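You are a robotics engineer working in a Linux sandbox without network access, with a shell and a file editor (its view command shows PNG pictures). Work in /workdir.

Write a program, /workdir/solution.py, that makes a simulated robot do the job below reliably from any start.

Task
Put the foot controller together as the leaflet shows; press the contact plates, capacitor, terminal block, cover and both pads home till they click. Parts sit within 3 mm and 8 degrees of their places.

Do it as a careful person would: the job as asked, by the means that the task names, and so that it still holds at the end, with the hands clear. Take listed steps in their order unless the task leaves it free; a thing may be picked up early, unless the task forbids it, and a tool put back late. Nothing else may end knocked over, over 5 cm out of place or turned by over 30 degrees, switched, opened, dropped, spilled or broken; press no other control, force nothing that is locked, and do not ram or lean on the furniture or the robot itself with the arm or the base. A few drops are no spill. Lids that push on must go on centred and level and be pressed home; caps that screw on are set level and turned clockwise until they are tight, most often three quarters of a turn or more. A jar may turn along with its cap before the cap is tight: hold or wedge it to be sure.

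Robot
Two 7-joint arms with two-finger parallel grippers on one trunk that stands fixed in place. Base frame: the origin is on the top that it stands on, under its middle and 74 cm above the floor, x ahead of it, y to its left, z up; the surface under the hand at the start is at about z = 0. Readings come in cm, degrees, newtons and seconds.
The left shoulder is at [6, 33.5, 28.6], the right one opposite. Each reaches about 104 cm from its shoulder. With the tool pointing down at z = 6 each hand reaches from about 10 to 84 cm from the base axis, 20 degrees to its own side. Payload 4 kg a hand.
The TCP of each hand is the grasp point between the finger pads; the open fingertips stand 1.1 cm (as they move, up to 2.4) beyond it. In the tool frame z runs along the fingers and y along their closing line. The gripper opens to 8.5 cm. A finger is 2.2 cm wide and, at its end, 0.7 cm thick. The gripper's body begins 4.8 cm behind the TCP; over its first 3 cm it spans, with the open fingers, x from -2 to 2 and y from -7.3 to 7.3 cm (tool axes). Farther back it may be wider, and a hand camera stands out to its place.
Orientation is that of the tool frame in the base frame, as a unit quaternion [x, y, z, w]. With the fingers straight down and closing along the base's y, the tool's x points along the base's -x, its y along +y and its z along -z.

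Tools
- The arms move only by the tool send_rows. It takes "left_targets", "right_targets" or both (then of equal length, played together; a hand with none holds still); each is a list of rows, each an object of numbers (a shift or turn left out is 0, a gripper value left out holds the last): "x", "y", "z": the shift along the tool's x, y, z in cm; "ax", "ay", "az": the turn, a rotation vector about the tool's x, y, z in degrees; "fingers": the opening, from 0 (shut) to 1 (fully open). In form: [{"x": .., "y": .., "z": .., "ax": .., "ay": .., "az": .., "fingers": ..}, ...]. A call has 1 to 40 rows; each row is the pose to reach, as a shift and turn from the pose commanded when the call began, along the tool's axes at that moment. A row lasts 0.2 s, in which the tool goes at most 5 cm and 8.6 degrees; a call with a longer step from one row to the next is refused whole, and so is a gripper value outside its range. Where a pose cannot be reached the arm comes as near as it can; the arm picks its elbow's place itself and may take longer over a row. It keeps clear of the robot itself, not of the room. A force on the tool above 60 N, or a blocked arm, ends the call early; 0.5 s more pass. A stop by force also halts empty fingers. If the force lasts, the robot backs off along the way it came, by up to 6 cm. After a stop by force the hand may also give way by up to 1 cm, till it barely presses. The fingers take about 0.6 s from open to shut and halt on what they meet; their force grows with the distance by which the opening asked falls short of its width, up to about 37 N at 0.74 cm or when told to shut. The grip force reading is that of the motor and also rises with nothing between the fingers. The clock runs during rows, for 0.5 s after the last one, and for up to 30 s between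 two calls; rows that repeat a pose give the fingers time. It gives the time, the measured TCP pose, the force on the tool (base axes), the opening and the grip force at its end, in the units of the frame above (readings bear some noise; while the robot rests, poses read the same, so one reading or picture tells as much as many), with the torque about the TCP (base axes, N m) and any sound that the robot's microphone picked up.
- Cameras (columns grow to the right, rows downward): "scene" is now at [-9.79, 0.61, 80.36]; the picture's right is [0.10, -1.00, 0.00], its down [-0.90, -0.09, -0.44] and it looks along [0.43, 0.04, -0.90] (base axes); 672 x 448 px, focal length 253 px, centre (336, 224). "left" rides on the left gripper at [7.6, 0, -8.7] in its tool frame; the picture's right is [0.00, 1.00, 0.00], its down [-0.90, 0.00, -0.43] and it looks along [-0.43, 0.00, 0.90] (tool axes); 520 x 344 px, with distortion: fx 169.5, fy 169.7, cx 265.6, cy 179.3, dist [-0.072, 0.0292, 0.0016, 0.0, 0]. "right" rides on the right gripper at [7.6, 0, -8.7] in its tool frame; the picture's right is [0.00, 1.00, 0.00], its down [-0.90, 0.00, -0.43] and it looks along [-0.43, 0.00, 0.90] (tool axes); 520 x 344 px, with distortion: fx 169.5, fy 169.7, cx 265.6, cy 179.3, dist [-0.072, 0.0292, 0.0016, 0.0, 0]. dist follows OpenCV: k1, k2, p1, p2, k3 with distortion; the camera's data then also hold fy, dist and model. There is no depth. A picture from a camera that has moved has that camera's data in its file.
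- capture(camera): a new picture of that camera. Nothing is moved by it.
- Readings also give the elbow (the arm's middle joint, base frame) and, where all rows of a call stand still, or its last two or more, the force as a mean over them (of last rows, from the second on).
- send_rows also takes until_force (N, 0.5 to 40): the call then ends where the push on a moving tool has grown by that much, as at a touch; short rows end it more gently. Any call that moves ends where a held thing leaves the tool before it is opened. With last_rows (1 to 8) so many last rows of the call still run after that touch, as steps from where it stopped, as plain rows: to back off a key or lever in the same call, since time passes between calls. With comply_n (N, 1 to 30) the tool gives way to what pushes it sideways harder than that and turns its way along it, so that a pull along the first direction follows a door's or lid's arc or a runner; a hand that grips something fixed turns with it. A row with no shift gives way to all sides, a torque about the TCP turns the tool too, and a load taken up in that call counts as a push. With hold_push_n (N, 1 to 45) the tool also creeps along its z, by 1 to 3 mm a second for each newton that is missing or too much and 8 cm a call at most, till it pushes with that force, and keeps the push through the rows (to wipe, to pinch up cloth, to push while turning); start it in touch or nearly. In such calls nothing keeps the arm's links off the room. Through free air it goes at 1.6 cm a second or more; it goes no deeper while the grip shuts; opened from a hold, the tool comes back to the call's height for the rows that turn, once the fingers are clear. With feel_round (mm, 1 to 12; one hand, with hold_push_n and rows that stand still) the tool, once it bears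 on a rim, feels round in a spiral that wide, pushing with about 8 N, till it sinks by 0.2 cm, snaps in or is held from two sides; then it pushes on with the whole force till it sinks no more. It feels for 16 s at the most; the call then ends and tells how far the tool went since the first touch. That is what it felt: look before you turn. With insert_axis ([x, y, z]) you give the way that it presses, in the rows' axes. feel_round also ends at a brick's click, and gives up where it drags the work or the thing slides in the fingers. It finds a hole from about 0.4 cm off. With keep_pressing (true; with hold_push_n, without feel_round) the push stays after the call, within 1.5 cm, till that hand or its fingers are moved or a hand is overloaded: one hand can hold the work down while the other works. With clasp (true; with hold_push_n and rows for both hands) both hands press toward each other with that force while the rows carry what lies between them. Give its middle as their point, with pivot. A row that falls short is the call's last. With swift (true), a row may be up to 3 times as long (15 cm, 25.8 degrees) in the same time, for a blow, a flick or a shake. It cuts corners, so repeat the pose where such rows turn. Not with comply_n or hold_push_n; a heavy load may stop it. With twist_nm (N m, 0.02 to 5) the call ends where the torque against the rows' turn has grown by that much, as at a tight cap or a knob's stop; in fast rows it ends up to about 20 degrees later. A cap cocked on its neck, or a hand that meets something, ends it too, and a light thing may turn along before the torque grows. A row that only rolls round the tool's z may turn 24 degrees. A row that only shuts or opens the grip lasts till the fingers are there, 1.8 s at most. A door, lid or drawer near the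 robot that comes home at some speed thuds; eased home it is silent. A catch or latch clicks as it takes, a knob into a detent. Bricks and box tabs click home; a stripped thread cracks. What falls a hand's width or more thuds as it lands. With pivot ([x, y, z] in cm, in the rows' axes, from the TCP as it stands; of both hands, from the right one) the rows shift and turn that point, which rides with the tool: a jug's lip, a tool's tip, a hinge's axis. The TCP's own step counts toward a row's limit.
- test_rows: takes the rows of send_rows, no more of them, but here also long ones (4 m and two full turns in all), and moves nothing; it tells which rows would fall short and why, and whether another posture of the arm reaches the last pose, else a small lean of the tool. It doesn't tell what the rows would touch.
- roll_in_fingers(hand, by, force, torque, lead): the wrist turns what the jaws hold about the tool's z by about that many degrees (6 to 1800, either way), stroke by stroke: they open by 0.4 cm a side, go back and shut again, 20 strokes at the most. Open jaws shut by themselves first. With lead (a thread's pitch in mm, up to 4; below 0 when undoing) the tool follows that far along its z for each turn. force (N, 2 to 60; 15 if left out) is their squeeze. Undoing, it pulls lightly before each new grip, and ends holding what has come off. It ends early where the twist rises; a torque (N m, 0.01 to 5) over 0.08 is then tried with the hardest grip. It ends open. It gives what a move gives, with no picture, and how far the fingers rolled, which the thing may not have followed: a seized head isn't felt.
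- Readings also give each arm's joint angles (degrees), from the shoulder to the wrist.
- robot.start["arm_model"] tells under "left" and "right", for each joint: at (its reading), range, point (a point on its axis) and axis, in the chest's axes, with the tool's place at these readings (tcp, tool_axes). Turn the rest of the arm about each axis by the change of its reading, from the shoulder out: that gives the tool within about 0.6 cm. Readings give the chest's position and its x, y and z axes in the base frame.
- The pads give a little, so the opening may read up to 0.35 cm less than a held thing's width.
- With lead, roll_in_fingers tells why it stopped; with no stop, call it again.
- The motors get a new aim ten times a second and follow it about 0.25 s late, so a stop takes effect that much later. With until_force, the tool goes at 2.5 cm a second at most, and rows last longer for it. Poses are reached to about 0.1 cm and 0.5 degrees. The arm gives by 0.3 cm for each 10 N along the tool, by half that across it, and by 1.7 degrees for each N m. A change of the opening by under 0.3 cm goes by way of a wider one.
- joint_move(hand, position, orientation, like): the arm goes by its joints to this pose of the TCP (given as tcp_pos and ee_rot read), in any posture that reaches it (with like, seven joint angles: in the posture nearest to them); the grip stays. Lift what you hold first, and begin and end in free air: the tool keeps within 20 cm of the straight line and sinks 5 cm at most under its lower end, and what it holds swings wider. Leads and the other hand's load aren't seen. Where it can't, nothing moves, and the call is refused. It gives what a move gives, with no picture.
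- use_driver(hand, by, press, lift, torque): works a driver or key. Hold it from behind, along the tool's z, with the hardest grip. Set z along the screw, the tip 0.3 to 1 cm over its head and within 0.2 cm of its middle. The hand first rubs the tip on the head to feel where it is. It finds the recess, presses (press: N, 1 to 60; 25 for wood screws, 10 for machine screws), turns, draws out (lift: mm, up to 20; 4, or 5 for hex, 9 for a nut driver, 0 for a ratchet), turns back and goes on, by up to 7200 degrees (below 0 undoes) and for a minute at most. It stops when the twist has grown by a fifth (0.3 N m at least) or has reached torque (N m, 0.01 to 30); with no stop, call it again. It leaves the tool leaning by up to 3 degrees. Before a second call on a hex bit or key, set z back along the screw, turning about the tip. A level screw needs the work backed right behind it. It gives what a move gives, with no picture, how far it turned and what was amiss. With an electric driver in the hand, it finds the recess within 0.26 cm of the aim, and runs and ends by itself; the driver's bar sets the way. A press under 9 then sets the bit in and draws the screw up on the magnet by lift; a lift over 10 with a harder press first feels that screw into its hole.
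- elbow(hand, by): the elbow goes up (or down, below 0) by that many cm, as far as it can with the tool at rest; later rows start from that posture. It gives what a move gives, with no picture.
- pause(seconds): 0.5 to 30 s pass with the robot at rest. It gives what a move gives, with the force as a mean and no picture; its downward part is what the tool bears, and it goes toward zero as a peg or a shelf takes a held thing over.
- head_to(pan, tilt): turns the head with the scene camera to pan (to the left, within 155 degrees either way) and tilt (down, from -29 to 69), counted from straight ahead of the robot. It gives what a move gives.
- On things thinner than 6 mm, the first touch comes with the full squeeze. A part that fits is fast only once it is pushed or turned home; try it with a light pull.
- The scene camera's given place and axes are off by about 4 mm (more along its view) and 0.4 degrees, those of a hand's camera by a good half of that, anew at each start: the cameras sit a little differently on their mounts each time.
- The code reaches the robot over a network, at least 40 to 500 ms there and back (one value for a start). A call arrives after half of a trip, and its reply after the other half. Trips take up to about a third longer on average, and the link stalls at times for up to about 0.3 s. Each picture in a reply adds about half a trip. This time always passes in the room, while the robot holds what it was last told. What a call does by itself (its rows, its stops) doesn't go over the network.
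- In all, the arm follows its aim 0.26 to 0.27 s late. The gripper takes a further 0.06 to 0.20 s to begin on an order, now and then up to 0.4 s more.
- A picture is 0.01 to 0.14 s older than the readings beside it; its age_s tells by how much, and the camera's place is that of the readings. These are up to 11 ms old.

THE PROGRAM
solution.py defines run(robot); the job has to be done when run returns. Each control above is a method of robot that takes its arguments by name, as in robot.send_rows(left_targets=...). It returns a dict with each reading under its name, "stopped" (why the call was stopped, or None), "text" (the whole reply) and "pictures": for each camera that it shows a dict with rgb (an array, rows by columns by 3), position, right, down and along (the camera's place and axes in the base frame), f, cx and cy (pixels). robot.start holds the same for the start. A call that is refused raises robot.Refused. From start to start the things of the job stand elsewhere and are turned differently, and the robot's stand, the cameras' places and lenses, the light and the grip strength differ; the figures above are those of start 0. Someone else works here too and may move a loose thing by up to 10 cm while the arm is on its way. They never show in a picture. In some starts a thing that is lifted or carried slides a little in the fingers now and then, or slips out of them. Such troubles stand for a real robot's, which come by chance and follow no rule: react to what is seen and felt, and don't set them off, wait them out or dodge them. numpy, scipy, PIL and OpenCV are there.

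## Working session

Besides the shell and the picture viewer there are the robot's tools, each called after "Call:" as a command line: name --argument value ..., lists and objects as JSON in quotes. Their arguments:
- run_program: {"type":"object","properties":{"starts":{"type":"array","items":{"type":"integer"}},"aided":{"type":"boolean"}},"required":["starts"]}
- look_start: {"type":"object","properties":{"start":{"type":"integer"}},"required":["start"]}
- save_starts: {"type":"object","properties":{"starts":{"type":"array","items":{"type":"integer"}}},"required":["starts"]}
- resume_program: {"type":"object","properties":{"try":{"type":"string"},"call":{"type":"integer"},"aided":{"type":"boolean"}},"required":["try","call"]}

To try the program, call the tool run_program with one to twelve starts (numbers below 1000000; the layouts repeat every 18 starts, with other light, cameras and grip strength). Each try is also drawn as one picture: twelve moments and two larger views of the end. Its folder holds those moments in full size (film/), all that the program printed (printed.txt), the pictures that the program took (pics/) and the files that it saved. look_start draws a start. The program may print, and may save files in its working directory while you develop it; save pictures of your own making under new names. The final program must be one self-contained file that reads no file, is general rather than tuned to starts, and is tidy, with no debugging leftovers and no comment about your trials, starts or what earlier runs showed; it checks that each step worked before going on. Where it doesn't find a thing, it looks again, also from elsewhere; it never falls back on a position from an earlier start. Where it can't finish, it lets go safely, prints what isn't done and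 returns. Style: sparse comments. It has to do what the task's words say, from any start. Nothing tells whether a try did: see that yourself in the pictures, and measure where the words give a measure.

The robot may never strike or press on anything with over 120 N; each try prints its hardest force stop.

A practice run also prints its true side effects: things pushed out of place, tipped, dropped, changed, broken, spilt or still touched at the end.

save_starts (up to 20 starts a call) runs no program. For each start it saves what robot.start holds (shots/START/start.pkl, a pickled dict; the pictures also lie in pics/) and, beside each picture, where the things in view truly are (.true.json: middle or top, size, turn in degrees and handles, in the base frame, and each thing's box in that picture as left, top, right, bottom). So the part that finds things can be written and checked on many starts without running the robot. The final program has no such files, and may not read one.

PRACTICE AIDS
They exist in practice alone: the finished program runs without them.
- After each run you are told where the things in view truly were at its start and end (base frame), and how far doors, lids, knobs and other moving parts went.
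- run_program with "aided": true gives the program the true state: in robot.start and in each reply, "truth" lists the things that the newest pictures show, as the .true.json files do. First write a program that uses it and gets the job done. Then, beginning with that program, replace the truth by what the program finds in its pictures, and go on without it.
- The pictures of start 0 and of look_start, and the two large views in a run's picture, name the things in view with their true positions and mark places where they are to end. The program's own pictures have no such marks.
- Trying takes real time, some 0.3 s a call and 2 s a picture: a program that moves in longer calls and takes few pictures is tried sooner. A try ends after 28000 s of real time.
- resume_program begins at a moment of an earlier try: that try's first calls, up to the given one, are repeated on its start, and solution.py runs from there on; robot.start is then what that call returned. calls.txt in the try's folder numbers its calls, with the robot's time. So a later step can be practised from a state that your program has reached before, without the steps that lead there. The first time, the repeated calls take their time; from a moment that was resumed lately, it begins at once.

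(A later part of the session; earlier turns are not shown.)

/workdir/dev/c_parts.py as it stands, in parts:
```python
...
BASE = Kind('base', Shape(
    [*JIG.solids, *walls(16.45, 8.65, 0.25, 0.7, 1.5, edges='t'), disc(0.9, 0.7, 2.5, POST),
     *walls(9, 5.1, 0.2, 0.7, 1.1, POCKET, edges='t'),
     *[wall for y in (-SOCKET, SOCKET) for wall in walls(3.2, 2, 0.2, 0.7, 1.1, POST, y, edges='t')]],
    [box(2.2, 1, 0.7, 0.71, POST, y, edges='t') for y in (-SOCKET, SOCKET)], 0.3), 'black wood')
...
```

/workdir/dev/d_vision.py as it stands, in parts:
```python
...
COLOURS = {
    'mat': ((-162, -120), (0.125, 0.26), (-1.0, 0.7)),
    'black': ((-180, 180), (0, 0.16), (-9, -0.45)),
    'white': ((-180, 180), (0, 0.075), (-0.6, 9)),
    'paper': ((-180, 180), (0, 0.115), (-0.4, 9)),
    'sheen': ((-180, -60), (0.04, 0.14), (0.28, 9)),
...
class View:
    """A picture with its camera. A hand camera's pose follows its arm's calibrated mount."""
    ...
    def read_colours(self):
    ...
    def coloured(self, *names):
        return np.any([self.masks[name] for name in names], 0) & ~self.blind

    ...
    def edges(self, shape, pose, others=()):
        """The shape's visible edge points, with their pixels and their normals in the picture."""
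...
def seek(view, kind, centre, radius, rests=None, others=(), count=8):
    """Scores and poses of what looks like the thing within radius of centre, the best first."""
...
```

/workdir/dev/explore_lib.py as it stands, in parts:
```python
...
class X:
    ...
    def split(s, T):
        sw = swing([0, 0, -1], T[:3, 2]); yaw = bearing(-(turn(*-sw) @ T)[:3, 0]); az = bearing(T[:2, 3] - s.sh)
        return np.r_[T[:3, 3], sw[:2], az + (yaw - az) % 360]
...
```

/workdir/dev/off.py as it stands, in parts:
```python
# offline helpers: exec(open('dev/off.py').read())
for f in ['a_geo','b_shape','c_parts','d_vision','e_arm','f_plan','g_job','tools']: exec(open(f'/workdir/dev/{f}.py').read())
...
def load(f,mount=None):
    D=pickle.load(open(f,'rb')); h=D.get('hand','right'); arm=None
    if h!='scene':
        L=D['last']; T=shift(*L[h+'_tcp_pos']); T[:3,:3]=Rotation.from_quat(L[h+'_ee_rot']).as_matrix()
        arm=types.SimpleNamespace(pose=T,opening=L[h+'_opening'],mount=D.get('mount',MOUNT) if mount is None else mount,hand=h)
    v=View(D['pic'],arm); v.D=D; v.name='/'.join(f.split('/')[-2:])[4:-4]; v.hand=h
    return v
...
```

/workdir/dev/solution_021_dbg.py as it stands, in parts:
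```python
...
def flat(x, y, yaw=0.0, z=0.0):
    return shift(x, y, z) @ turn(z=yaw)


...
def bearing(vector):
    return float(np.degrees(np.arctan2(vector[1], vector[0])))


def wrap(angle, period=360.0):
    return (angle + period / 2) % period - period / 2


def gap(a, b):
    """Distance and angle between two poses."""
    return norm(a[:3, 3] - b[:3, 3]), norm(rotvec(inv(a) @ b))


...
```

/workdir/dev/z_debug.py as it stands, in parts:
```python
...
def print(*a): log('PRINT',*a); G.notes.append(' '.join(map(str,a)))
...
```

View /workdir/tmp/b.png

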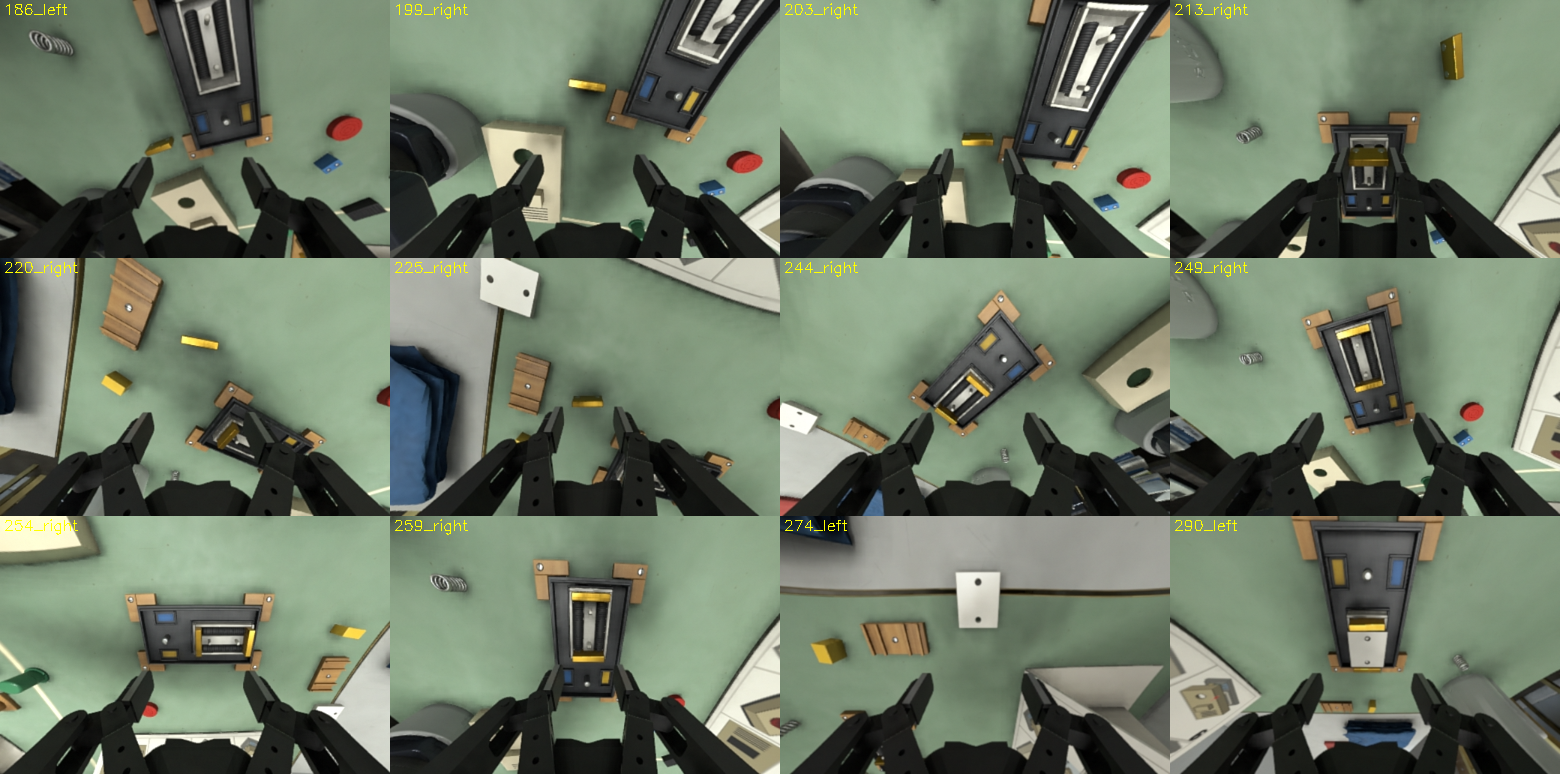

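```bash
cd /workdir && cmp solution.py dev/final_v2.py && cat > solution.py <<'E'
def run(robot):
    seen = list(robot.start.get('truth') or [])
    for camera in ('right', 'scene'):
        seen += robot.capture(camera=camera).get('truth') or []
    shown = set()
    for thing in seen:
        line = str({k: v for k, v in thing.items() if k not in ('box', 'size', 'handles', 'camera', 'picture')})[:170]
        if line not in shown and any(w in line for w in ('porcelain', 'carbon', 'contact', 'capac', 'terminal', 'spring', 'plunger', 'controller base')):
            shown.add(line)
            print(line)
E
```

```text
(no output)
```

Call:
resume_program --try "035_start404" --call 335 --aided true

```text
start 404: the program ran to its end; ended at 572 s after 2 calls; force stops 0; side effects: none; picture: runs/036_start404/film.png
truly, at the start (base frame, cm): porcelain block middle [24.9, 31.4, 1.3], turned 35.0 degrees; carbon rod middle [31.4, 40.5, 1.4], turned -90.0 degrees; carbon rod middle [36.4, 40.5, 1.4], turned -90.0 degrees; porcelain plate middle [44.0, 44.8, 0.4], turned -90.0 degrees; return spring middle [11.2, 24.4, 1.1], turned 26.0 degrees; plunger middle [33.8, -13.0, 1.7], turned -108.0 degrees; contact plate middle [17.0, 10.6, 1.1], turned 97.0 degrees; contact plate middle [34.6, 32.6, 1.1], turned 20.0 degrees; capacitor middle [25.4, 39.1, 1.0], turned -101.0 degrees; terminal block middle [41.1, 0.7, 0.9], turned -143.0 degrees; controller cover middle [18.8, -4.5, 2.0], turned 103.0 degrees; toe pad middle [42.4, 6.4, 0.6], turned 34.0 degrees; heel pad middle [49.5, -13.5, 0.6], turned 124.0 degrees; armature middle [39.9, -23.1, 6.7], turned -90.0 degrees; controller base middle [26.4, 17.0, 1.3], turned -90.0 degrees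; controller leaflet middle [60.7, 15.3, 13.3], turned -88.0 degrees
truly, at the end (base frame, cm): porcelain block middle [26.5, 20.2, 2.0], turned 90.0 degrees; carbon rod middle [25.2, 20.3, 1.9], turned -90.0 degrees; carbon rod middle [27.7, 20.2, 1.9], turned -90.0 degrees; porcelain plate middle [26.4, 20.2, 2.9], turned 90.0 degrees; plunger middle [26.4, 12.2, 3.2], turned -36.0 degrees; contact plate middle [26.5, 23.6, 2.4], turned 90.0 degrees; contact plate middle [26.5, 16.8, 2.4], turned 91.0 degrees; capacitor middle [29.3, 12.1, 1.7], turned -89.0 degrees; terminal block middle [23.5, 12.1, 1.6], turned 90.0 degrees; controller cover middle [12.3, -4.3, 2.0], turned 98.0 degrees; toe pad middle [42.4, 6.4, 0.6], turned 34.0 degrees; heel pad middle [49.5, -13.5, 0.6], turned 124.0 degrees; controller base middle [26.4, 16.9, 1.3], turned -90.0 degrees; oil ring middle [31.9, -19.9, 0.4], turned -90.0 degrees; folded blue t-shirt middle [23.6, 58.5, 3.1], turned -89.0 degrees; field ring middle [22.9, -21.5, 2.6], turned -90.0 degrees
{'name': 'porcelain block', 'centre': [26.5, 20.2, 2.0], 'yaw': 90.0, 'tilt': 0, 'foot_top_z': [0.7, 3.3]}
{'name': 'carbon rod', 'centre': [25.2, 20.3, 1.9], 'yaw': -90.0, 'tilt': 11, 'foot_top_z': [1.2, 2.6]}
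{'name': 'carbon rod', 'centre': [27.7, 20.2, 1.9], 'yaw': -90.0, 'tilt': 11, 'foot_top_z': [1.2, 2.6]}
{'name': 'porcelain plate', 'centre': [26.4, 20.2, 2.9], 'yaw': 90.0, 'tilt': 0, 'foot_top_z': [2.5, 3.3]}
{'name': 'plunger', 'centre': [26.4, 12.2, 3.2], 'yaw': -36.0, 'tilt': 0, 'foot_top_z': [1.5, 4.9]}
{'name': 'contact plate', 'centre': [26.5, 23.6, 2.4], 'yaw': 90.0, 'tilt': 0, 'foot_top_z': [1.3, 3.5]}
{'name': 'contact plate', 'centre': [26.5, 16.8, 2.4], 'yaw': 91.0, 'tilt': 0, 'foot_top_z': [1.3, 3.5]}
{'name': 'capacitor', 'centre': [29.3, 12.1, 1.7], 'yaw': -89.0, 'tilt': 0, 'foot_top_z': [0.7, 2.7]}
{'name': 'terminal block', 'centre': [23.5, 12.1, 1.6], 'yaw': 90.0, 'tilt': 0, 'foot_top_z': [0.7, 2.5]}
{'name': 'controller base', 'centre': [26.4, 16.9, 1.3], 'yaw': -90.0, 'tilt': 0, 'foot_top_z': [0.0, 2.5]}
```

```bash
cd /workdir && cp dev/final_v2.py solution.py && cmp solution.py runs/035_start404/solution.py && echo restored
```

```text
restored
```

Call:
run_program --starts '[412,413,414,415,416,417,418,419,420,421,422,423]'

```text
start 412: the program ran to its end; ended at 48 s after 20 calls; force stops 0; side effects: none; picture: runs/037_start412/film.png
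truly, at the start (base frame, cm): porcelain block middle [35.1, 25.8, 1.3], turned -22.0 degrees; carbon rod middle [31.4, 35.5, 1.4], turned -90.0 degrees; carbon rod middle [36.4, 35.5, 1.4], turned -90.0 degrees; porcelain plate middle [47.4, 40.3, 0.4], turned -163.0 degrees; return spring middle [39.7, -9.8, 1.1], turned -3.0 degrees; plunger middle [42.1, 16.3, 1.7], turned -46.0 degrees; contact plate middle [7.9, 20.3, 1.1], turned -71.0 degrees; contact plate middle [36.0, 14.6, 1.1], turned 88.0 degrees; capacitor middle [19.9, 31.3, 1.0], turned -134.0 degrees; terminal block middle [41.0, -5.6, 0.9], turned -38.0 degrees; controller cover middle [23.2, -7.4, 2.0], turned -26.0 degrees; toe pad middle [37.1, -17.1, 0.6], turned 79.0 degrees; heel pad middle [48.3, -21.9, 0.6], turned -79.0 degrees; folded blue t-shirt middle [23.6, 53.5, 3.1], turned -89.0 degrees; folded blue t-shirt middle [23.9, 53.9, 1.0], turned -91.0 degrees; controller leaflet middle [60.4, 12.1, 13.3], turned -88.0 degrees
truly, at the end (base frame, cm): porcelain block middle [35.1, 25.8, 1.3], turned -22.0 degrees; carbon rod middle [31.4, 35.5, 1.4], turned -90.0 degrees; carbon rod middle [36.4, 35.5, 1.4], turned -90.0 degrees; porcelain plate middle [47.4, 40.3, 0.4], turned -163.0 degrees; return spring middle [39.7, -9.8, 1.1], turned -3.0 degrees; plunger middle [42.1, 16.3, 1.7], turned -46.0 degrees; contact plate middle [7.9, 20.3, 1.1], turned -71.0 degrees; contact plate middle [36.0, 14.6, 1.1], turned 88.0 degrees; capacitor middle [19.9, 31.3, 1.0], turned -134.0 degrees; terminal block middle [41.0, -5.6, 0.9], turned -38.0 degrees; controller cover middle [23.2, -7.4, 2.0], turned -26.0 degrees; toe pad middle [37.1, -17.1, 0.6], turned 79.0 degrees; heel pad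 middle [48.3, -21.9, 0.6], turned -79.0 degrees; top end bell middle [24.9, -70.0, 2.5], turned -90.0 degrees; folded blue t-shirt middle [23.6, 53.5, 3.1], turned -89.0 degrees; red sock middle [27.1, 76.2, 0.7], its own corners (two of the hem, then the upper outer ends) [[13.7, 88.8, 1.5], [22.5, 69.3, 0.3], [44.6, 67.9, 0.8], [44.5, 75.4, 1.3]], the middle of its top edge [25.3, 78.5, 0.5], 100% lying open
Looking again: the base is not where it seemed to be.
Stopped: the base is not where it seemed to be. Not fitted: porcelain block, carbon rod, carbon rod, contact plate, contact plate, porcelain plate, capacitor, terminal block, spring, plunger, cover, heel pad, toe pad.

start 413: the program ran to its end; ended at 735 s after 409 calls; force stops 0; side effects: none; picture: runs/037_start413/film.png
truly, at the start (base frame, cm): porcelain block middle [14.5, 25.9, 1.3], turned -92.0 degrees; carbon rod middle [31.4, 36.0, 1.4], turned -90.0 degrees; carbon rod middle [36.4, 35.5, 1.4], turned -90.0 degrees; porcelain plate middle [39.3, 20.2, 0.4], turned 96.0 degrees; return spring middle [22.2, 0.0, 1.1], turned -158.0 degrees; plunger middle [42.1, 1.3, 1.7], turned 176.0 degrees; contact plate middle [28.5, 31.3, 1.1], turned -10.0 degrees; contact plate middle [42.7, 36.1, 1.1], turned -127.0 degrees; capacitor middle [45.0, 21.6, 1.0], turned 133.0 degrees; terminal block middle [15.3, 4.9, 0.9], turned -151.0 degrees; controller cover middle [20.0, -12.5, 2.0], turned -23.0 degrees; toe pad middle [40.3, 13.2, 0.6], turned 5.0 degrees; heel pad middle [38.1, -9.4, 0.6], turned 38.0 degrees; controller base middle [26.4, 12.0, 1.3], turned -90.0 degrees; red sock middle [27.1, 76.2, 0.7], its own corners (two of the hem, then the upper outer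 ends) [[13.7, 88.8, 1.5], [22.5, 69.3, 0.3], [44.6, 67.9, 0.8], [44.5, 75.4, 1.3]], the middle of its top edge [25.3, 78.5, 0.5], 100% lying open; red sock middle [27.1, 76.3, 0.2], its own corners (two of the hem, then the upper outer ends) [[13.6, 89.1, 0.5], [22.5, 69.3, 0.1], [44.7, 67.9, 0.2], [44.6, 75.6, 0.2]], the middle of its top edge [25.2, 78.6, 0.1], 100% lying open
truly, at the end (base frame, cm): porcelain block middle [26.4, 15.1, 2.0], turned -90.0 degrees; porcelain plate middle [26.4, 15.1, 2.9], turned 90.0 degrees; plunger middle [26.3, 7.2, 3.2], turned 170.0 degrees; contact plate middle [26.4, 18.5, 2.4], turned -89.0 degrees; contact plate middle [26.4, 11.7, 2.4], turned 90.0 degrees; capacitor middle [29.3, 7.1, 1.7], turned 90.0 degrees; terminal block middle [23.5, 7.1, 1.6], turned 90.0 degrees; controller cover middle [26.4, 11.9, 3.1], turned -90.0 degrees; toe pad middle [26.3, 7.2, 4.7], turned 72.0 degrees; heel pad middle [26.3, 13.4, 4.9], turned 90.0 degrees; top end bell middle [24.9, -70.0, 2.5], turned -90.0 degrees; folded blue t-shirt middle [23.6, 53.5, 3.1], turned -89.0 degrees; red sock middle [27.1, 76.2, 0.7], its own corners (two of the hem, then the upper outer ends) [[13.7, 88.8, 1.5], [22.5, 69.3, 0.3], [44.6, 67.9, 0.8], [44.5, 75.4, 1.3]], the middle of its top edge [25.3, 78.5, 0.5], 100% lying open; red sock middle [27.1, 76.3, 0.2], its own corners (two of the hem, then the upper outer ends) [[13.6, 89.1, 0.5], [22.5, 69.3, 0.1], [44.7, 67.9, 0.2], [44.6, 75.6, 0.2]], the middle of its top edge [25.2, 78.6, 0.1], 100% lying open; folded blue t-shirt middle [23.9, 53.9, 1.0], turned -91.0 degrees; thrust collar middle [37.4, -50.0, 0.4], turned -90.0 degrees
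The contact plate: a catch does not hold.
The foot controller is assembled.

start 414: the program ran to its end; ended at 646 s after 339 calls; force stops 0; side effects: none; picture: runs/037_start414/film.png
truly, at the start (base frame, cm): porcelain block middle [16.2, 16.2, 1.3], turned -111.0 degrees; carbon rod middle [31.4, 35.5, 1.4], turned -90.0 degrees; carbon rod middle [36.4, 35.5, 1.4], turned -90.0 degrees; porcelain plate middle [42.1, 28.7, 0.4], turned 19.0 degrees; return spring middle [42.6, 5.4, 1.1], turned -77.0 degrees; plunger middle [40.9, 0.4, 1.7], turned -98.0 degrees; contact plate middle [34.4, 4.3, 1.1], turned 62.0 degrees; contact plate middle [34.3, 24.1, 1.1], turned -110.0 degrees; capacitor middle [45.8, 11.3, 1.0], turned 121.0 degrees; terminal block middle [25.5, 25.3, 0.9], turned -52.0 degrees; controller cover middle [19.5, -9.7, 2.0], turned 101.0 degrees; toe pad middle [44.0, -9.1, 0.6], turned -74.0 degrees; heel pad middle [31.8, -12.2, 0.6], turned 14.0 degrees; controller leaflet middle [59.9, 10.8, 13.3], turned -89.0 degrees; controller base middle [26.4, 12.0, 1.3], turned -90.0 degrees; folded blue t-shirt middle [23.6, 53.5, 3.1], turned -89.0 degrees
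truly, at the end (base frame, cm): terminal block middle [23.5, 7.2, 1.6], turned -91.0 degrees; controller cover middle [26.4, 12.0, 3.1], turned -90.0 degrees; toe pad middle [26.3, 7.2, 4.7], turned -53.0 degrees; heel pad middle [26.4, 13.5, 4.9], turned 90.0 degrees; top end bell middle [24.9, -70.0, 2.5], turned -90.0 degrees; folded blue t-shirt middle [23.6, 53.5, 3.1], turned -89.0 degrees; red sock middle [27.1, 76.2, 0.7], its own corners (two of the hem, then the upper outer ends) [[13.7, 88.8, 1.5], [22.5, 69.3, 0.3], [44.6, 67.9, 0.8], [44.5, 75.4, 1.3]], the middle of its top edge [25.3, 78.5, 0.5], 100% lying open; red sock middle [27.1, 76.3, 0.2], its own corners (two of the hem, then the upper outer ends) [[13.6, 89.1, 0.5], [22.5, 69.3, 0.1], [44.7, 67.9, 0.2], [44.6, 75.6, 0.2]], the middle of its top edge [25.2, 78.6, 0.1], 100% lying open; folded blue t-shirt middle [23.9, 53.9, 1.0], turned -91.0 degrees; thrust collar middle [37.4, -50.0, 0.4], turned -90.0 degrees; bronze bush middle [31.9, -43.5, 0.9], turned -90.0 degrees; stud sleeve middle [39.9, -41.1, 4.5], turned -90.0 degrees; new gear middle [24.4, -94.5, 0.8], turned -90.0 degrees; motor leaflet middle [59.3, -54.5, 13.3], turned -90.0 degrees; scrap tray middle [37.4, -93.5, 1.1], turned -88.0 degrees; studded end bell middle [22.4, -38.5, 6.0], turned -90.0 degrees
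The foot controller is assembled.

start 415: the program ran to its end; ended at 589 s after 351 calls; force stops 0; side effects: none; picture: runs/037_start415/film.png
truly, at the start (base frame, cm): porcelain block middle [41.6, 26.7, 1.3], turned 14.0 degrees; carbon rod middle [31.4, 35.5, 1.4], turned -90.0 degrees; carbon rod middle [36.4, 35.5, 1.4], turned -90.0 degrees; porcelain plate middle [42.8, 35.3, 0.4], turned -87.0 degrees; return spring middle [12.7, 2.6, 1.1], turned 132.0 degrees; plunger middle [32.1, 25.1, 1.7], turned 61.0 degrees; contact plate middle [13.3, 15.3, 1.1], turned -55.0 degrees; contact plate middle [20.3, 33.8, 1.1], turned -75.0 degrees; capacitor middle [33.7, -17.6, 1.0], turned 123.0 degrees; terminal block middle [44.6, 19.5, 0.9], turned -28.0 degrees; controller cover middle [18.5, -12.7, 2.0], turned 176.0 degrees; toe pad middle [20.4, -2.0, 0.6], turned 108.0 degrees; heel pad middle [35.0, -5.9, 0.6], turned -14.0 degrees; controller leaflet middle [59.1, 4.0, 13.3], turned -85.0 degrees; controller base middle [26.4, 12.0, 1.3], turned -90.0 degrees; folded blue t-shirt middle [23.6, 53.5, 3.1], turned -89.0 degrees
truly, at the end (base frame, cm): porcelain block middle [26.4, 15.2, 2.0], turned 90.0 degrees; porcelain plate middle [26.4, 15.2, 2.9], turned 90.0 degrees; plunger middle [26.4, 7.1, 3.2], turned 148.0 degrees; contact plate middle [26.4, 18.6, 2.4], turned -90.0 degrees; contact plate middle [26.4, 11.8, 2.4], turned -90.0 degrees; capacitor middle [29.3, 7.2, 1.7], turned 90.0 degrees; terminal block middle [23.5, 7.2, 1.6], turned -89.0 degrees; controller cover middle [26.4, 12.0, 3.1], turned -90.0 degrees; toe pad middle [26.4, 7.1, 4.7], turned 98.0 degrees; heel pad middle [26.4, 13.5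, 4.9], turned 90.0 degrees; top end bell middle [24.9, -70.0, 2.5], turned -90.0 degrees; folded blue t-shirt middle [23.6, 53.5, 3.1], turned -89.0 degrees; red sock middle [27.1, 76.2, 0.7], its own corners (two of the hem, then the upper outer ends) [[13.7, 88.8, 1.5], [22.5, 69.3, 0.3], [44.6, 67.9, 0.8], [44.5, 75.4, 1.3]], the middle of its top edge [25.3, 78.5, 0.5], 100% lying open; red sock middle [27.1, 76.3, 0.2], its own corners (two of the hem, then the upper outer ends) [[13.6, 89.1, 0.5], [22.5, 69.3, 0.1], [44.7, 67.9, 0.2], [44.6, 75.6, 0.2]], the middle of its top edge [25.2, 78.6, 0.1], 100% lying open; folded blue t-shirt middle [23.9, 53.9, 1.0], turned -91.0 degrees; thrust collar middle [37.4, -50.0, 0.4], turned -90.0 degrees
The foot controller is assembled.

start 416: the program ran to its end; ended at 654 s after 371 calls; force stops 0; side effects: none; picture: runs/037_start416/film.png
truly, at the start (base frame, cm): porcelain block middle [11.2, 20.5, 1.3], turned 93.0 degrees; carbon rod middle [31.4, 35.5, 1.4], turned -90.0 degrees; carbon rod middle [36.4, 35.5, 1.4], turned -90.0 degrees; porcelain plate middle [16.2, 10.8, 0.4], turned -23.0 degrees; return spring middle [40.0, 15.6, 1.1], turned 93.0 degrees; plunger middle [44.7, -9.7, 1.7], turned 150.0 degrees; contact plate middle [37.5, -3.4, 1.1], turned 108.0 degrees; contact plate middle [35.3, 15.5, 1.1], turned 61.0 degrees; capacitor middle [8.7, 5.3, 1.0], turned -166.0 degrees; terminal block middle [34.6, 23.6, 0.9], turned -120.0 degrees; controller cover middle [24.3, -13.6, 2.0], turned 20.0 degrees; toe pad middle [44.5, 7.5, 0.6], turned 137.0 degrees; heel pad middle [36.6, 9.4, 0.6], turned 172.0 degrees; controller leaflet middle [60.0, 9.3, 13.3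], turned -90.0 degrees; controller base middle [26.4, 12.0, 1.3], turned -90.0 degrees; folded blue t-shirt middle [23.6, 53.5, 3.1], turned -89.0 degrees
truly, at the end (base frame, cm): porcelain block middle [26.4, 15.2, 2.0], turned 90.0 degrees; porcelain plate middle [26.5, 15.2, 2.9], turned -90.0 degrees; plunger middle [26.4, 7.3, 3.2], turned 151.0 degrees; contact plate middle [26.4, 11.8, 2.4], turned 90.0 degrees; contact plate middle [26.5, 18.6, 2.4], turned 89.0 degrees; terminal block middle [23.5, 7.2, 1.6], turned -90.0 degrees; controller cover middle [26.4, 12.0, 3.1], turned -90.0 degrees; toe pad middle [26.4, 7.3, 4.7], turned 116.0 degrees; heel pad middle [26.4, 13.5, 4.9], turned -90.0 degrees; top end bell middle [24.9, -70.0, 2.5], turned -90.0 degrees; folded blue t-shirt middle [23.6, 53.5, 3.1], turned -89.0 degrees; red sock middle [27.1, 76.2, 0.7], its own corners (two of the hem, then the upper outer ends) [[13.7, 88.8, 1.5], [22.5, 69.3, 0.3], [44.6, 67.9, 0.8], [44.5, 75.4, 1.3]], the middle of its top edge [25.3, 78.5, 0.5], 100% lying open; red sock middle [27.1, 76.3, 0.2], its own corners (two of the hem, then the upper outer ends) [[13.6, 89.1, 0.5], [22.5, 69.3, 0.1], [44.7, 67.9, 0.2], [44.6, 75.6, 0.2]], the middle of its top edge [25.2, 78.6, 0.1], 100% lying open; folded blue t-shirt middle [23.9, 53.9, 1.0], turned -91.0 degrees; thrust collar middle [37.4, -50.0, 0.4], turned -90.0 degrees; bronze bush middle [31.9, -43.5, 0.9], turned -90.0 degrees
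The foot controller is assembled.

start 417: the program ran to its end; ended at 488 s after 295 calls; force stops 0; side effects: none; picture: runs/037_start417/film.png
truly, at the start (base frame, cm): porcelain block middle [52.4, 60.4, 1.3], turned 37.0 degrees; carbon rod middle [75.6, 52.4, 1.4], turned -135.0 degrees; carbon rod middle [79.1, 48.9, 1.4], turned -135.0 degrees; porcelain plate middle [79.8, 37.3, 0.4], turned -71.0 degrees; return spring middle [33.9, 42.9, 1.1], turned -112.0 degrees; plunger middle [71.5, 39.7, 1.7], turned 143.0 degrees; contact plate middle [66.1, 51.7, 1.1], turned -53.0 degrees; contact plate middle [71.8, 45.3, 1.1], turned 34.0 degrees; capacitor middle [60.8, 53.2, 1.0], turned -59.0 degrees; terminal block middle [75.4, 31.7, 0.9], turned -91.0 degrees; controller cover middle [36.8, 27.5, 2.0], turned -44.0 degrees; toe pad middle [41.3, 45.3, 0.6], turned 100.0 degrees; heel pad middle [53.4, 23.5, 0.6], turned -3.0 degrees; armature middle [36.6, 1.4, 6.7], turned -135.0 degrees; stud sleeve middle [31.5, -3.7, 4.5], turned -135.0 degrees; stud sleeve middle [27.4, -7.8, 4.5], turned -135.0 degrees
truly, at the end (base frame, cm): plunger middle [52.0, 35.9, 3.2], turned 173.0 degrees; controller cover middle [55.4, 39.3, 3.1], turned -135.0 degrees; toe pad middle [52.0, 35.9, 4.7], turned 124.0 degrees; heel pad middle [56.5, 40.4, 4.9], turned 45.0 degrees; stud sleeve middle [31.5, -3.7, 4.5], turned -135.0 degrees; stud sleeve middle [27.4, -7.8, 4.5], turned -135.0 degrees; armature middle [36.6, 1.4, 6.7], turned -135.0 degrees; motor leaflet middle [31.7, -31.0, 13.3], turned -135.0 degrees; bronze bush middle [24.0, 0.1, 0.9], turned -135.0 degrees; bronze bush middle [20.1, -3.8, 0.9], turned -135.0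 degrees; oil ring middle [28.4, 4.5, 0.4], turned -135.0 degrees; studded end bell middle [16.9, 6.4, 6.0], turned -135.0 degrees; field ring middle [25.7, 14.6, 2.6], turned -135.0 degrees; thrust collar middle [19.4, -12.3, 0.4], turned -135.0 degrees; oil ring middle [33.2, 9.3, 0.4], turned -135.0 degrees
The foot controller is assembled.

start 418: the program ran to its end; ended at 536 s after 365 calls; force stops 0; side effects: none; picture: runs/037_start418/film.png
truly, at the start (base frame, cm): porcelain block middle [44.9, 47.6, 1.3], turned -151.0 degrees; carbon rod middle [75.6, 52.4, 1.4], turned -135.0 degrees; carbon rod middle [79.1, 48.9, 1.4], turned -135.0 degrees; porcelain plate middle [63.3, 54.4, 0.4], turned -134.0 degrees; return spring middle [63.1, 27.0, 1.1], turned 54.0 degrees; plunger middle [48.9, -1.5, 1.7], turned -130.0 degrees; contact plate middle [59.4, 63.2, 1.1], turned 110.0 degrees; contact plate middle [54.7, 19.6, 1.1], turned 32.0 degrees; capacitor middle [66.1, 34.3, 1.0], turned 108.0 degrees; terminal block middle [50.4, 7.5, 0.9], turned 117.0 degrees; controller cover middle [39.5, 27.2, 2.0], turned 129.0 degrees; toe pad middle [43.8, 4.9, 0.6], turned -50.0 degrees; heel pad middle [72.9, 39.2, 0.6], turned -51.0 degrees; armature middle [36.6, 1.4, 6.7], turned -135.0 degrees; stud sleeve middle [31.5, -3.7, 4.5], turned -135.0 degrees; stud sleeve middle [27.4, -7.8, 4.5], turned -135.0 degrees
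truly, at the end (base frame, cm): controller cover middle [55.5, 39.3, 3.1], turned -135.0 degrees; toe pad middle [52.0, 36.0, 4.7], turned -29.0 degrees; heel pad middle [56.6, 40.4, 4.9], turned -135.0 degrees; stud sleeve middle [31.5, -3.7, 4.5], turned -135.0 degrees; stud sleeve middle [27.4, -7.8, 4.5], turned -135.0 degrees; motor leaflet middle [31.7, -31.0, 13.3], turned -135.0 degrees; armature middle [36.6, 1.4, 6.7], turned -135.0 degrees; bronze bush middle [24.0, 0.1, 0.9], turned -135.0 degrees; bronze bush middle [20.1, -3.8, 0.9], turned -135.0 degrees; oil ring middle [28.4, 4.5, 0.4], turned -135.0 degrees; studded end bell middle [16.9, 6.4, 6.0], turned -135.0 degrees; field ring middle [25.7, 14.6, 2.6], turned -135.0 degrees; thrust collar middle [19.4, -12.3, 0.4], turned -135.0 degrees; oil ring middle [33.2, 9.3, 0.4], turned -135.0 degrees
The porcelain block: it does not go in.
The foot controller is assembled.

start 419: the program ran to its end; ended at 843 s after 450 calls; force stops 0; side effects: none; picture: runs/037_start419/film.png
truly, at the start (base frame, cm): porcelain block middle [60.8, 27.5, 1.3], turned 172.0 degrees; carbon rod middle [75.6, 52.4, 1.4], turned -135.0 degrees; carbon rod middle [79.1, 48.9, 1.4], turned -135.0 degrees; porcelain plate middle [87.5, 47.8, 0.4], turned -89.0 degrees; return spring middle [44.5, 26.5, 1.1], turned -156.0 degrees; plunger middle [45.4, 4.6, 1.7], turned 145.0 degrees; contact plate middle [59.1, 57.4, 1.1], turned 39.0 degrees; contact plate middle [77.9, 40.5, 1.1], turned -97.0 degrees; capacitor middle [70.5, 40.8, 1.0], turned -70.0 degrees; terminal block middle [45.9, 19.8, 0.9], turned 148.0 degrees; controller cover middle [34.5, 36.5, 2.0], turned -58.0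 degrees; toe pad middle [37.7, 17.8, 0.6], turned -154.0 degrees; heel pad middle [51.3, 24.6, 0.6], turned -175.0 degrees; armature middle [36.6, 1.4, 6.7], turned -135.0 degrees; stud sleeve middle [31.5, -3.7, 4.5], turned -135.0 degrees; stud sleeve middle [27.4, -7.8, 4.5], turned -135.0 degrees
truly, at the end (base frame, cm): controller cover middle [55.4, 39.3, 3.1], turned -135.0 degrees; toe pad middle [52.0, 35.8, 4.7], turned -35.0 degrees; heel pad middle [56.5, 40.4, 4.9], turned -135.0 degrees; stud sleeve middle [31.5, -3.7, 4.5], turned -135.0 degrees; stud sleeve middle [27.4, -7.8, 4.5], turned -135.0 degrees; armature middle [36.6, 1.4, 6.7], turned -135.0 degrees; motor leaflet middle [31.7, -31.0, 13.3], turned -135.0 degrees; bronze bush middle [24.0, 0.1, 0.9], turned -135.0 degrees; bronze bush middle [20.1, -3.8, 0.9], turned -135.0 degrees; oil ring middle [28.4, 4.5, 0.4], turned -135.0 degrees; studded end bell middle [16.9, 6.4, 6.0], turned -135.0 degrees; field ring middle [25.7, 14.6, 2.6], turned -135.0 degrees; thrust collar middle [19.4, -12.3, 0.4], turned -135.0 degrees; oil ring middle [33.2, 9.3, 0.4], turned -135.0 degrees
The carbon rod: it slipped out.
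The contact plate: a catch does not hold.
The foot controller is assembled.

start 420: the program ran to its end; ended at 631 s after 383 calls; force stops 0; side effects: none; picture: runs/037_start420/film.png
truly, at the start (base frame, cm): porcelain block middle [4.8, 18.9, 1.3], turned -93.0 degrees; carbon rod middle [31.4, 35.5, 1.4], turned -90.0 degrees; carbon rod middle [36.4, 35.5, 1.4], turned -90.0 degrees; porcelain plate middle [47.5, 34.4, 0.4], turned -111.0 degrees; return spring middle [41.1, 9.4, 1.1], turned -121.0 degrees; plunger middle [14.2, 5.5, 1.7], turned 98.0 degrees; contact plate middle [42.5, 28.5, 1.1], turned 1.0 degrees; contact plate middle [39.7, 20.7, 1.1], turned 53.0 degrees; capacitor middle [14.1, 20.6, 1.0], turned 99.0 degrees; terminal block middle [23.1, -4.6, 0.9], turned -11.0 degrees; controller cover middle [19.2, -11.9, 2.0], turned -178.0 degrees; toe pad middle [34.8, -2.5, 0.6], turned 152.0 degrees; heel pad middle [33.6, -9.2, 0.6], turned 175.0 degrees; controller leaflet middle [59.9, 6.0, 13.3], turned -96.0 degrees; controller base middle [26.4, 12.0, 1.3], turned -90.0 degrees; folded blue t-shirt middle [23.6, 53.5, 3.1], turned -89.0 degrees
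truly, at the end (base frame, cm): porcelain block middle [26.4, 15.2, 2.0], turned -90.0 degrees; porcelain plate middle [26.4, 15.1, 2.9], turned 89.0 degrees; plunger middle [26.4, 7.2, 3.2], turned 150.0 degrees; contact plate middle [26.4, 18.6, 2.4], turned -91.0 degrees; contact plate middle [26.4, 11.8, 2.4], turned 89.0 degrees; capacitor middle [29.2, 7.2, 1.7], turned 89.0 degrees; terminal block middle [23.4, 7.2, 1.6], turned -91.0 degrees; controller cover middle [26.3, 12.0, 3.1], turned -90.0 degrees; toe pad middle [26.4, 7.2, 4.7], turned 160.0 degrees; heel pad middle [26.4, 13.5, 4.9], turned 90.0 degrees; top end bell middle [24.9, -70.0, 2.5], turned -90.0 degrees; folded blue t-shirt middle [23.6, 53.5, 3.1], turned -89.0 degrees; red sock middle [27.1, 76.2, 0.7], its own corners (two of the hem, then the upper outer ends) [[13.8, 88.8, 1.5], [22.6, 69.3, 0.3], [44.6, 67.9, 0.8], [44.6, 75.4, 1.3]], the middle of its top edge [25.3, 78.4, 0.5], 100% lying open; red sock middle [27.1, 76.3, 0.2], its own corners (two of the hem, then the upper outer ends) [[13.6, 89.1, 0.5], [22.5, 69.3, 0.1], [44.7, 67.9, 0.2], [44.6, 75.6, 0.2]], the middle of its top edge [25.3, 78.6, 0.1], 100% lying open; folded blue t-shirt middle [23.9, 53.9, 1.0], turned -91.0 degrees; thrust collar middle [37.4, -50.0, 0.4], turned -90.0 degrees
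The heel pad: it is not where it was.
The foot controller is assembled.

start 421: the program ran to its end; ended at 501 s after 343 calls; force stops 0; side effects: none; picture: runs/037_start421/film.png
truly, at the start (base frame, cm): porcelain block middle [50.1, 66.8, 1.3], turned -101.0 degrees; carbon rod middle [75.6, 52.4, 1.4], turned -135.0 degrees; carbon rod middle [79.1, 48.9, 1.4], turned -135.0 degrees; porcelain plate middle [42.2, 44.0, 0.4], turned -78.0 degrees; return spring middle [41.1, 16.0, 1.1], turned 80.0 degrees; plunger middle [49.9, 19.6, 1.7], turned 27.0 degrees; contact plate middle [52.8, 56.5, 1.1], turned 180.0 degrees; contact plate middle [58.8, 29.7, 1.1], turned 78.0 degrees; capacitor middle [47.8, 12.0, 1.0], turned -175.0 degrees; terminal block middle [49.2, 1.6, 0.9], turned 12.0 degrees; controller cover middle [40.4, 31.4, 2.0], turned -42.0 degrees; toe pad middle [44.0, 8.2, 0.6], turned 53.0 degrees; heel pad middle [70.5, 34.4, 0.6], turned 79.0 degrees; armature middle [36.6, 1.4, 6.7], turned -135.0 degrees; stud sleeve middle [31.5, -3.7, 4.5], turned -135.0 degrees; stud sleeve middle [27.4, -7.8, 4.5], turned -135.0 degrees
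truly, at the end (base frame, cm): plunger middle [52.0, 35.9, 3.2], turned 35.0 degrees; controller cover middle [55.4, 39.3, 3.1], turned -135.0 degrees; toe pad middle [52.0, 35.9, 4.7], turned 87.0 degrees; heel pad middle [56.5, 40.4, 4.9], turned 45.0 degrees; stud sleeve middle [31.5, -3.7, 4.5], turned -135.0 degrees; stud sleeve middle [27.4, -7.8, 4.5], turned -135.0 degrees; armature middle [36.6, 1.4, 6.7], turned -135.0 degrees; motor leaflet middle [31.7, -31.0, 13.3], turned -135.0 degrees; bronze bush middle [24.0, 0.1, 0.9], turned -135.0 degrees; bronze bush middle [20.1, -3.8, 0.9], turned -135.0 degrees; oil ring middle [28.4, 4.5, 0.4], turned -135.0 degrees; studded end bell middle [16.9, 6.4, 6.0], turned -135.0 degrees; field ring middle [25.7, 14.6, 2.6], turned -135.0 degrees; thrust collar middle [19.4, -12.3, 0.4], turned -135.0 degrees; oil ring middle [33.2, 9.3, 0.4], turned -135.0 degrees
The porcelain plate: it slipped out.
The heel pad: it is not where it was.
The foot controller is assembled.

start 422: the program ran to its end; ended at 703 s after 368 calls; force stops 0; side effects: none; picture: runs/037_start422/film.png
truly, at the start (base frame, cm): porcelain block middle [24.9, 31.4, 1.3], turned 35.0 degrees; carbon rod middle [31.4, 40.5, 1.4], turned -90.0 degrees; carbon rod middle [36.4, 40.5, 1.4], turned -90.0 degrees; porcelain plate middle [44.0, 44.7, 0.4], turned -90.0 degrees; return spring middle [11.3, 24.4, 1.1], turned 26.0 degrees; plunger middle [33.8, -13.0, 1.7], turned -108.0 degrees; contact plate middle [17.0, 10.6, 1.1], turned 97.0 degrees; contact plate middle [34.6, 32.6, 1.1], turned 20.0 degrees; capacitor middle [25.4, 39.1, 1.0], turned -101.0 degrees; terminal block middle [41.1, 0.6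, 0.9], turned -143.0 degrees; controller cover middle [18.8, -4.5, 2.0], turned 103.0 degrees; toe pad middle [42.4, 6.4, 0.6], turned 34.0 degrees; heel pad middle [49.5, -13.5, 0.6], turned 124.0 degrees; armature middle [39.9, -23.1, 6.7], turned -90.0 degrees; oil ring middle [31.9, -19.9, 0.4], turned -90.0 degrees; controller leaflet middle [60.7, 15.3, 13.3], turned -88.0 degrees
truly, at the end (base frame, cm): controller cover middle [26.4, 17.0, 3.1], turned -90.0 degrees; toe pad middle [26.5, 12.1, 4.7], turned 76.0 degrees; heel pad middle [26.4, 18.5, 4.9], turned 90.0 degrees; top end bell middle [24.9, -65.0, 2.5], turned -90.0 degrees; folded blue t-shirt middle [23.6, 58.5, 3.1], turned -89.0 degrees; folded blue t-shirt middle [23.9, 58.9, 1.0], turned -91.0 degrees; red sock middle [27.1, 81.2, 0.7], its own corners (two of the hem, then the upper outer ends) [[13.8, 93.8, 1.5], [22.6, 74.3, 0.3], [44.6, 72.9, 0.8], [44.6, 80.4, 1.3]], the middle of its top edge [25.3, 83.4, 0.5], 100% lying open; red sock middle [27.1, 81.3, 0.2], its own corners (two of the hem, then the upper outer ends) [[13.6, 94.1, 0.5], [22.5, 74.3, 0.1], [44.7, 72.9, 0.2], [44.6, 80.6, 0.2]], the middle of its top edge [25.3, 83.6, 0.1], 100% lying open; new gear middle [24.4, -89.5, 0.8], turned -90.0 degrees; scrap tray middle [37.4, -88.5, 1.1], turned -88.0 degrees; thrust collar middle [37.4, -45.0, 0.4], turned -90.0 degrees
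The foot controller is assembled.

start 423: the program ran to its end; ended at 722 s after 456 calls; force stops 0; side effects: none; picture: runs/037_start423/film.png
truly, at the start (base frame, cm): porcelain block middle [15.4, 13.0, 1.3], turned -87.0 degrees; carbon rod middle [31.4, 35.5, 1.4], turned -90.0 degrees; carbon rod middle [36.4, 35.5, 1.4], turned -90.0 degrees; porcelain plate middle [36.3, 22.9, 0.4], turned 134.0 degrees; return spring middle [19.7, 37.5, 1.1], turned 104.0 degrees; plunger middle [35.9, 4.3, 1.7], turned -26.0 degrees; contact plate middle [16.3, 20.4, 1.1], turned -100.0 degrees; contact plate middle [23.9, 27.2, 1.1], turned 24.0 degrees; capacitor middle [45.3, -12.4, 1.0], turned 72.0 degrees; terminal block middle [18.1, 3.9, 0.9], turned -104.0 degrees; controller cover middle [18.4, -11.3, 2.0], turned 45.0 degrees; toe pad middle [39.0, 11.5, 0.6], turned -104.0 degrees; heel pad middle [40.0, -19.2, 0.6], turned -106.0 degrees; controller leaflet middle [59.6, 2.6, 13.3], turned -92.0 degrees; armature middle [39.9, -28.1, 6.7], turned -90.0 degrees; folded blue t-shirt middle [23.6, 53.5, 3.1], turned -89.0 degrees
truly, at the end (base frame, cm): porcelain block middle [26.4, 15.3, 2.0], turned -90.0 degrees; porcelain plate middle [26.4, 15.3, 2.9], turned 90.0 degrees; plunger middle [26.4, 7.2, 3.2], turned -39.0 degrees; contact plate middle [26.4, 18.7, 2.4], turned 90.0 degrees; controller cover middle [26.4, 12.0, 3.1], turned -90.0 degrees; toe pad middle [26.4, 7.2, 4.7], turned -63.0 degrees; heel pad middle [26.4, 13.5, 4.9], turned -90.0 degrees; top end bell middle [24.9, -70.0, 2.5], turned -90.0 degrees; folded blue t-shirt middle [23.6, 53.5, 3.1], turned -89.0 degrees; red sock middle [27.1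, 76.2, 0.7], its own corners (two of the hem, then the upper outer ends) [[13.8, 88.8, 1.5], [22.6, 69.3, 0.3], [44.6, 67.9, 0.8], [44.6, 75.4, 1.3]], the middle of its top edge [25.3, 78.4, 0.5], 100% lying open; red sock middle [27.1, 76.3, 0.2], its own corners (two of the hem, then the upper outer ends) [[13.6, 89.1, 0.5], [22.5, 69.3, 0.1], [44.7, 67.9, 0.2], [44.6, 75.6, 0.2]], the middle of its top edge [25.3, 78.6, 0.1], 100% lying open; folded blue t-shirt middle [23.9, 53.9, 1.0], turned -91.0 degrees; thrust collar middle [37.4, -50.0, 0.4], turned -90.0 degrees; bronze bush middle [31.9, -43.5, 0.9], turned -90.0 degrees; stud sleeve middle [39.9, -41.1, 4.5], turned -90.0 degrees; new gear middle [24.4, -94.5, 0.8], turned -90.0 degrees
The porcelain block: it does not go in.
The porcelain block: it slipped out.
The foot controller is assembled.
```

```bash
cd /workdir && ls runs/037_start412/pics/*.png | xargs -n1 basename | tr '\n' ' ' && python3 - <<'E'
exec(open('dev/off.py').read())
ims=[]
for f in sorted(glob.glob('runs/037_start412/pics/*.png')):
    if f.endswith(('000_left.png','000_right.png')): continue
    P=json.load(open(f[:-4]+'.json')); P['rgb']=cv2.imread(f)[...,::-1]; v=View(P)
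    if 'scene' in f: r=seek(v,BASE,np.array([35,0]),75)
    else:
        v.blind[237:]=True; v.read_colours(); r=seek(v,BASE,np.array([26.4,12,0]),6,count=1)
    print(f[-14:],[(round(s,2),p[:2,3].round(1),round(bearing(p[:3,0]))) for s,p in r[:3]])
    im=cv2.imread(f)
    m=np.zeros_like(im)
    for n,c in (('mat',(0,110,0)),('black',(90,90,90)),('wood',(0,100,200)),('yellow',(0,255,255)),('blue',(255,80,0))): m[v.coloured(n)]=c
    for s,p in r[:1]:
        for q in v.edges(BASE.shape,p)[1].round().astype(int): cv2.circle(m,tuple(map(int,q)),0,(255,0,255))
    ims.append(np.vstack([cv2.resize(im,(520,344)),cv2.resize(m,(520,344))]))
cv2.imwrite('tmp/b.png',np.hstack(ims[:3]))
E
```

```text
000_left.png 000_right.png 000_scene.png 013_right.png 019_right.png /000_scene.png [(0.73, array([25.9, 12.5]), 90), (0.41, array([23.3, 66.2]), 54), (0.39, array([-23.8,   5.2]), 2)]
/013_right.png [(0.54, array([26.4, 12.4]), 90)]
/019_right.png [(0.53, array([26.5, 12.4]), 90)]
```

View /workdir/tmp/b.png

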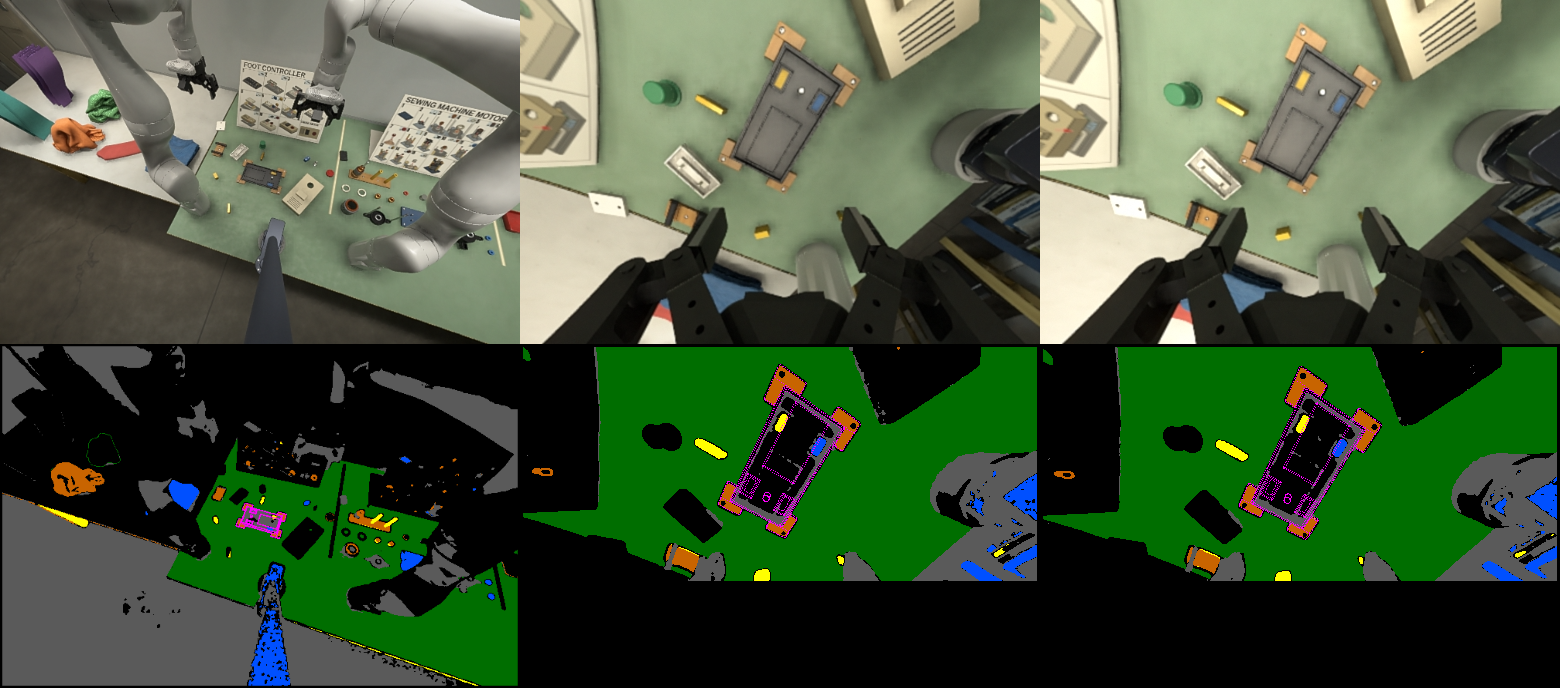

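```bash
cd /workdir && cat > tmp/ob.py <<'E'
exec(open('dev/off.py').read())
from multiprocessing import Pool
cv2.setNumThreads(1)
COLOURS['grey']=((-180,180),(0,0.11),(-9,0.1))
def one(d):
    n=int(d.split('start')[1]); L=n%18
    base=flat(55.42,39.3,-135) if L in(3,4,5,7,11) else flat(21.4 if L==14 else 26.4,17 if L in(8,12) else 12,-90)
    fs=[f for f in sorted(glob.glob(d+'/pics/*.png')) if 'scene' not in f and '/000_' not in f]
    if not fs: return None
    out=[n]
    for f in (fs[0],d+'/pics/000_scene.png'):
        P=json.load(open(f[:-4]+'.json')); P['rgb']=cv2.imread(f)[...,::-1]; v=View(P)
        if 'scene' not in f: v.blind[237:]=True; v.rgb=np.asarray(P['rgb'],np.float32); v.read_colours()
        for cols in (['black','wood'],['black','grey','wood']):
            BASE.colours=cols
            r=seek(v,BASE,np.array([35,0]),75) if 'scene' in f else seek(v,BASE,base[:3,3],6,count=1)
            good=[s for s,p in r if gap(p,base)[0]<3 and abs(wrap(gap(p,base)[1],180))<8]; bad=[s for s,p in r if gap(p,base)[0]>=3]
            out+=[round(max(good,default=0),2)]+([round(max(bad,default=0),2)] if 'scene' in f else [])
    return out
ds={}
for d in sorted(glob.glob('runs/0[1-3]*_start*')):
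    if open(d+'/calls.txt').readline().startswith('1 ') and float(open(d+'/calls.txt').readline().split()[1])<20 and len(glob.glob(d+'/pics/*.png'))>4: ds[d.split('start')[1]]=d
with Pool(2) as P: R=np.array([r for r in P.map(one,list(ds.values())) if r])
print(len(R)); np.set_printoptions(suppress=True,linewidth=150)
print('n hand handgrey scene bad scenegrey bad')
for c in (1,2,3,5): print(R[np.argsort(R[:,c])[:5]])
print(R.max(0))
E
timeout 560 python3 tmp/ob.py
```

```text
multiprocessing.pool.RemoteTraceback: 
"""
Traceback (most recent call last):
  File "/workdir/tmp/ob.py", line 12, in one
    P=json.load(open(f[:-4]+'.json')); P['rgb']=cv2.imread(f)[...,::-1]; v=View(P)
                ~~~~^^^^^^^^^^^^^^^^
FileNotFoundError: [Errno 2] No such file or directory: 'runs/033_start318/pics/000_scene.json'
"""

The above exception was the direct cause of the following exception:

Traceback (most recent call last):
  File "/workdir/tmp/ob.py", line 23, in <module>
    with Pool(2) as P: R=np.array([r for r in P.map(one,list(ds.values())) if r])
                                              ~~~~~^^^^^^^^^^^^^^^^^^^^^^^
FileNotFoundError: [Errno 2] No such file or directory: 'runs/033_start318/pics/000_scene.json'
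```

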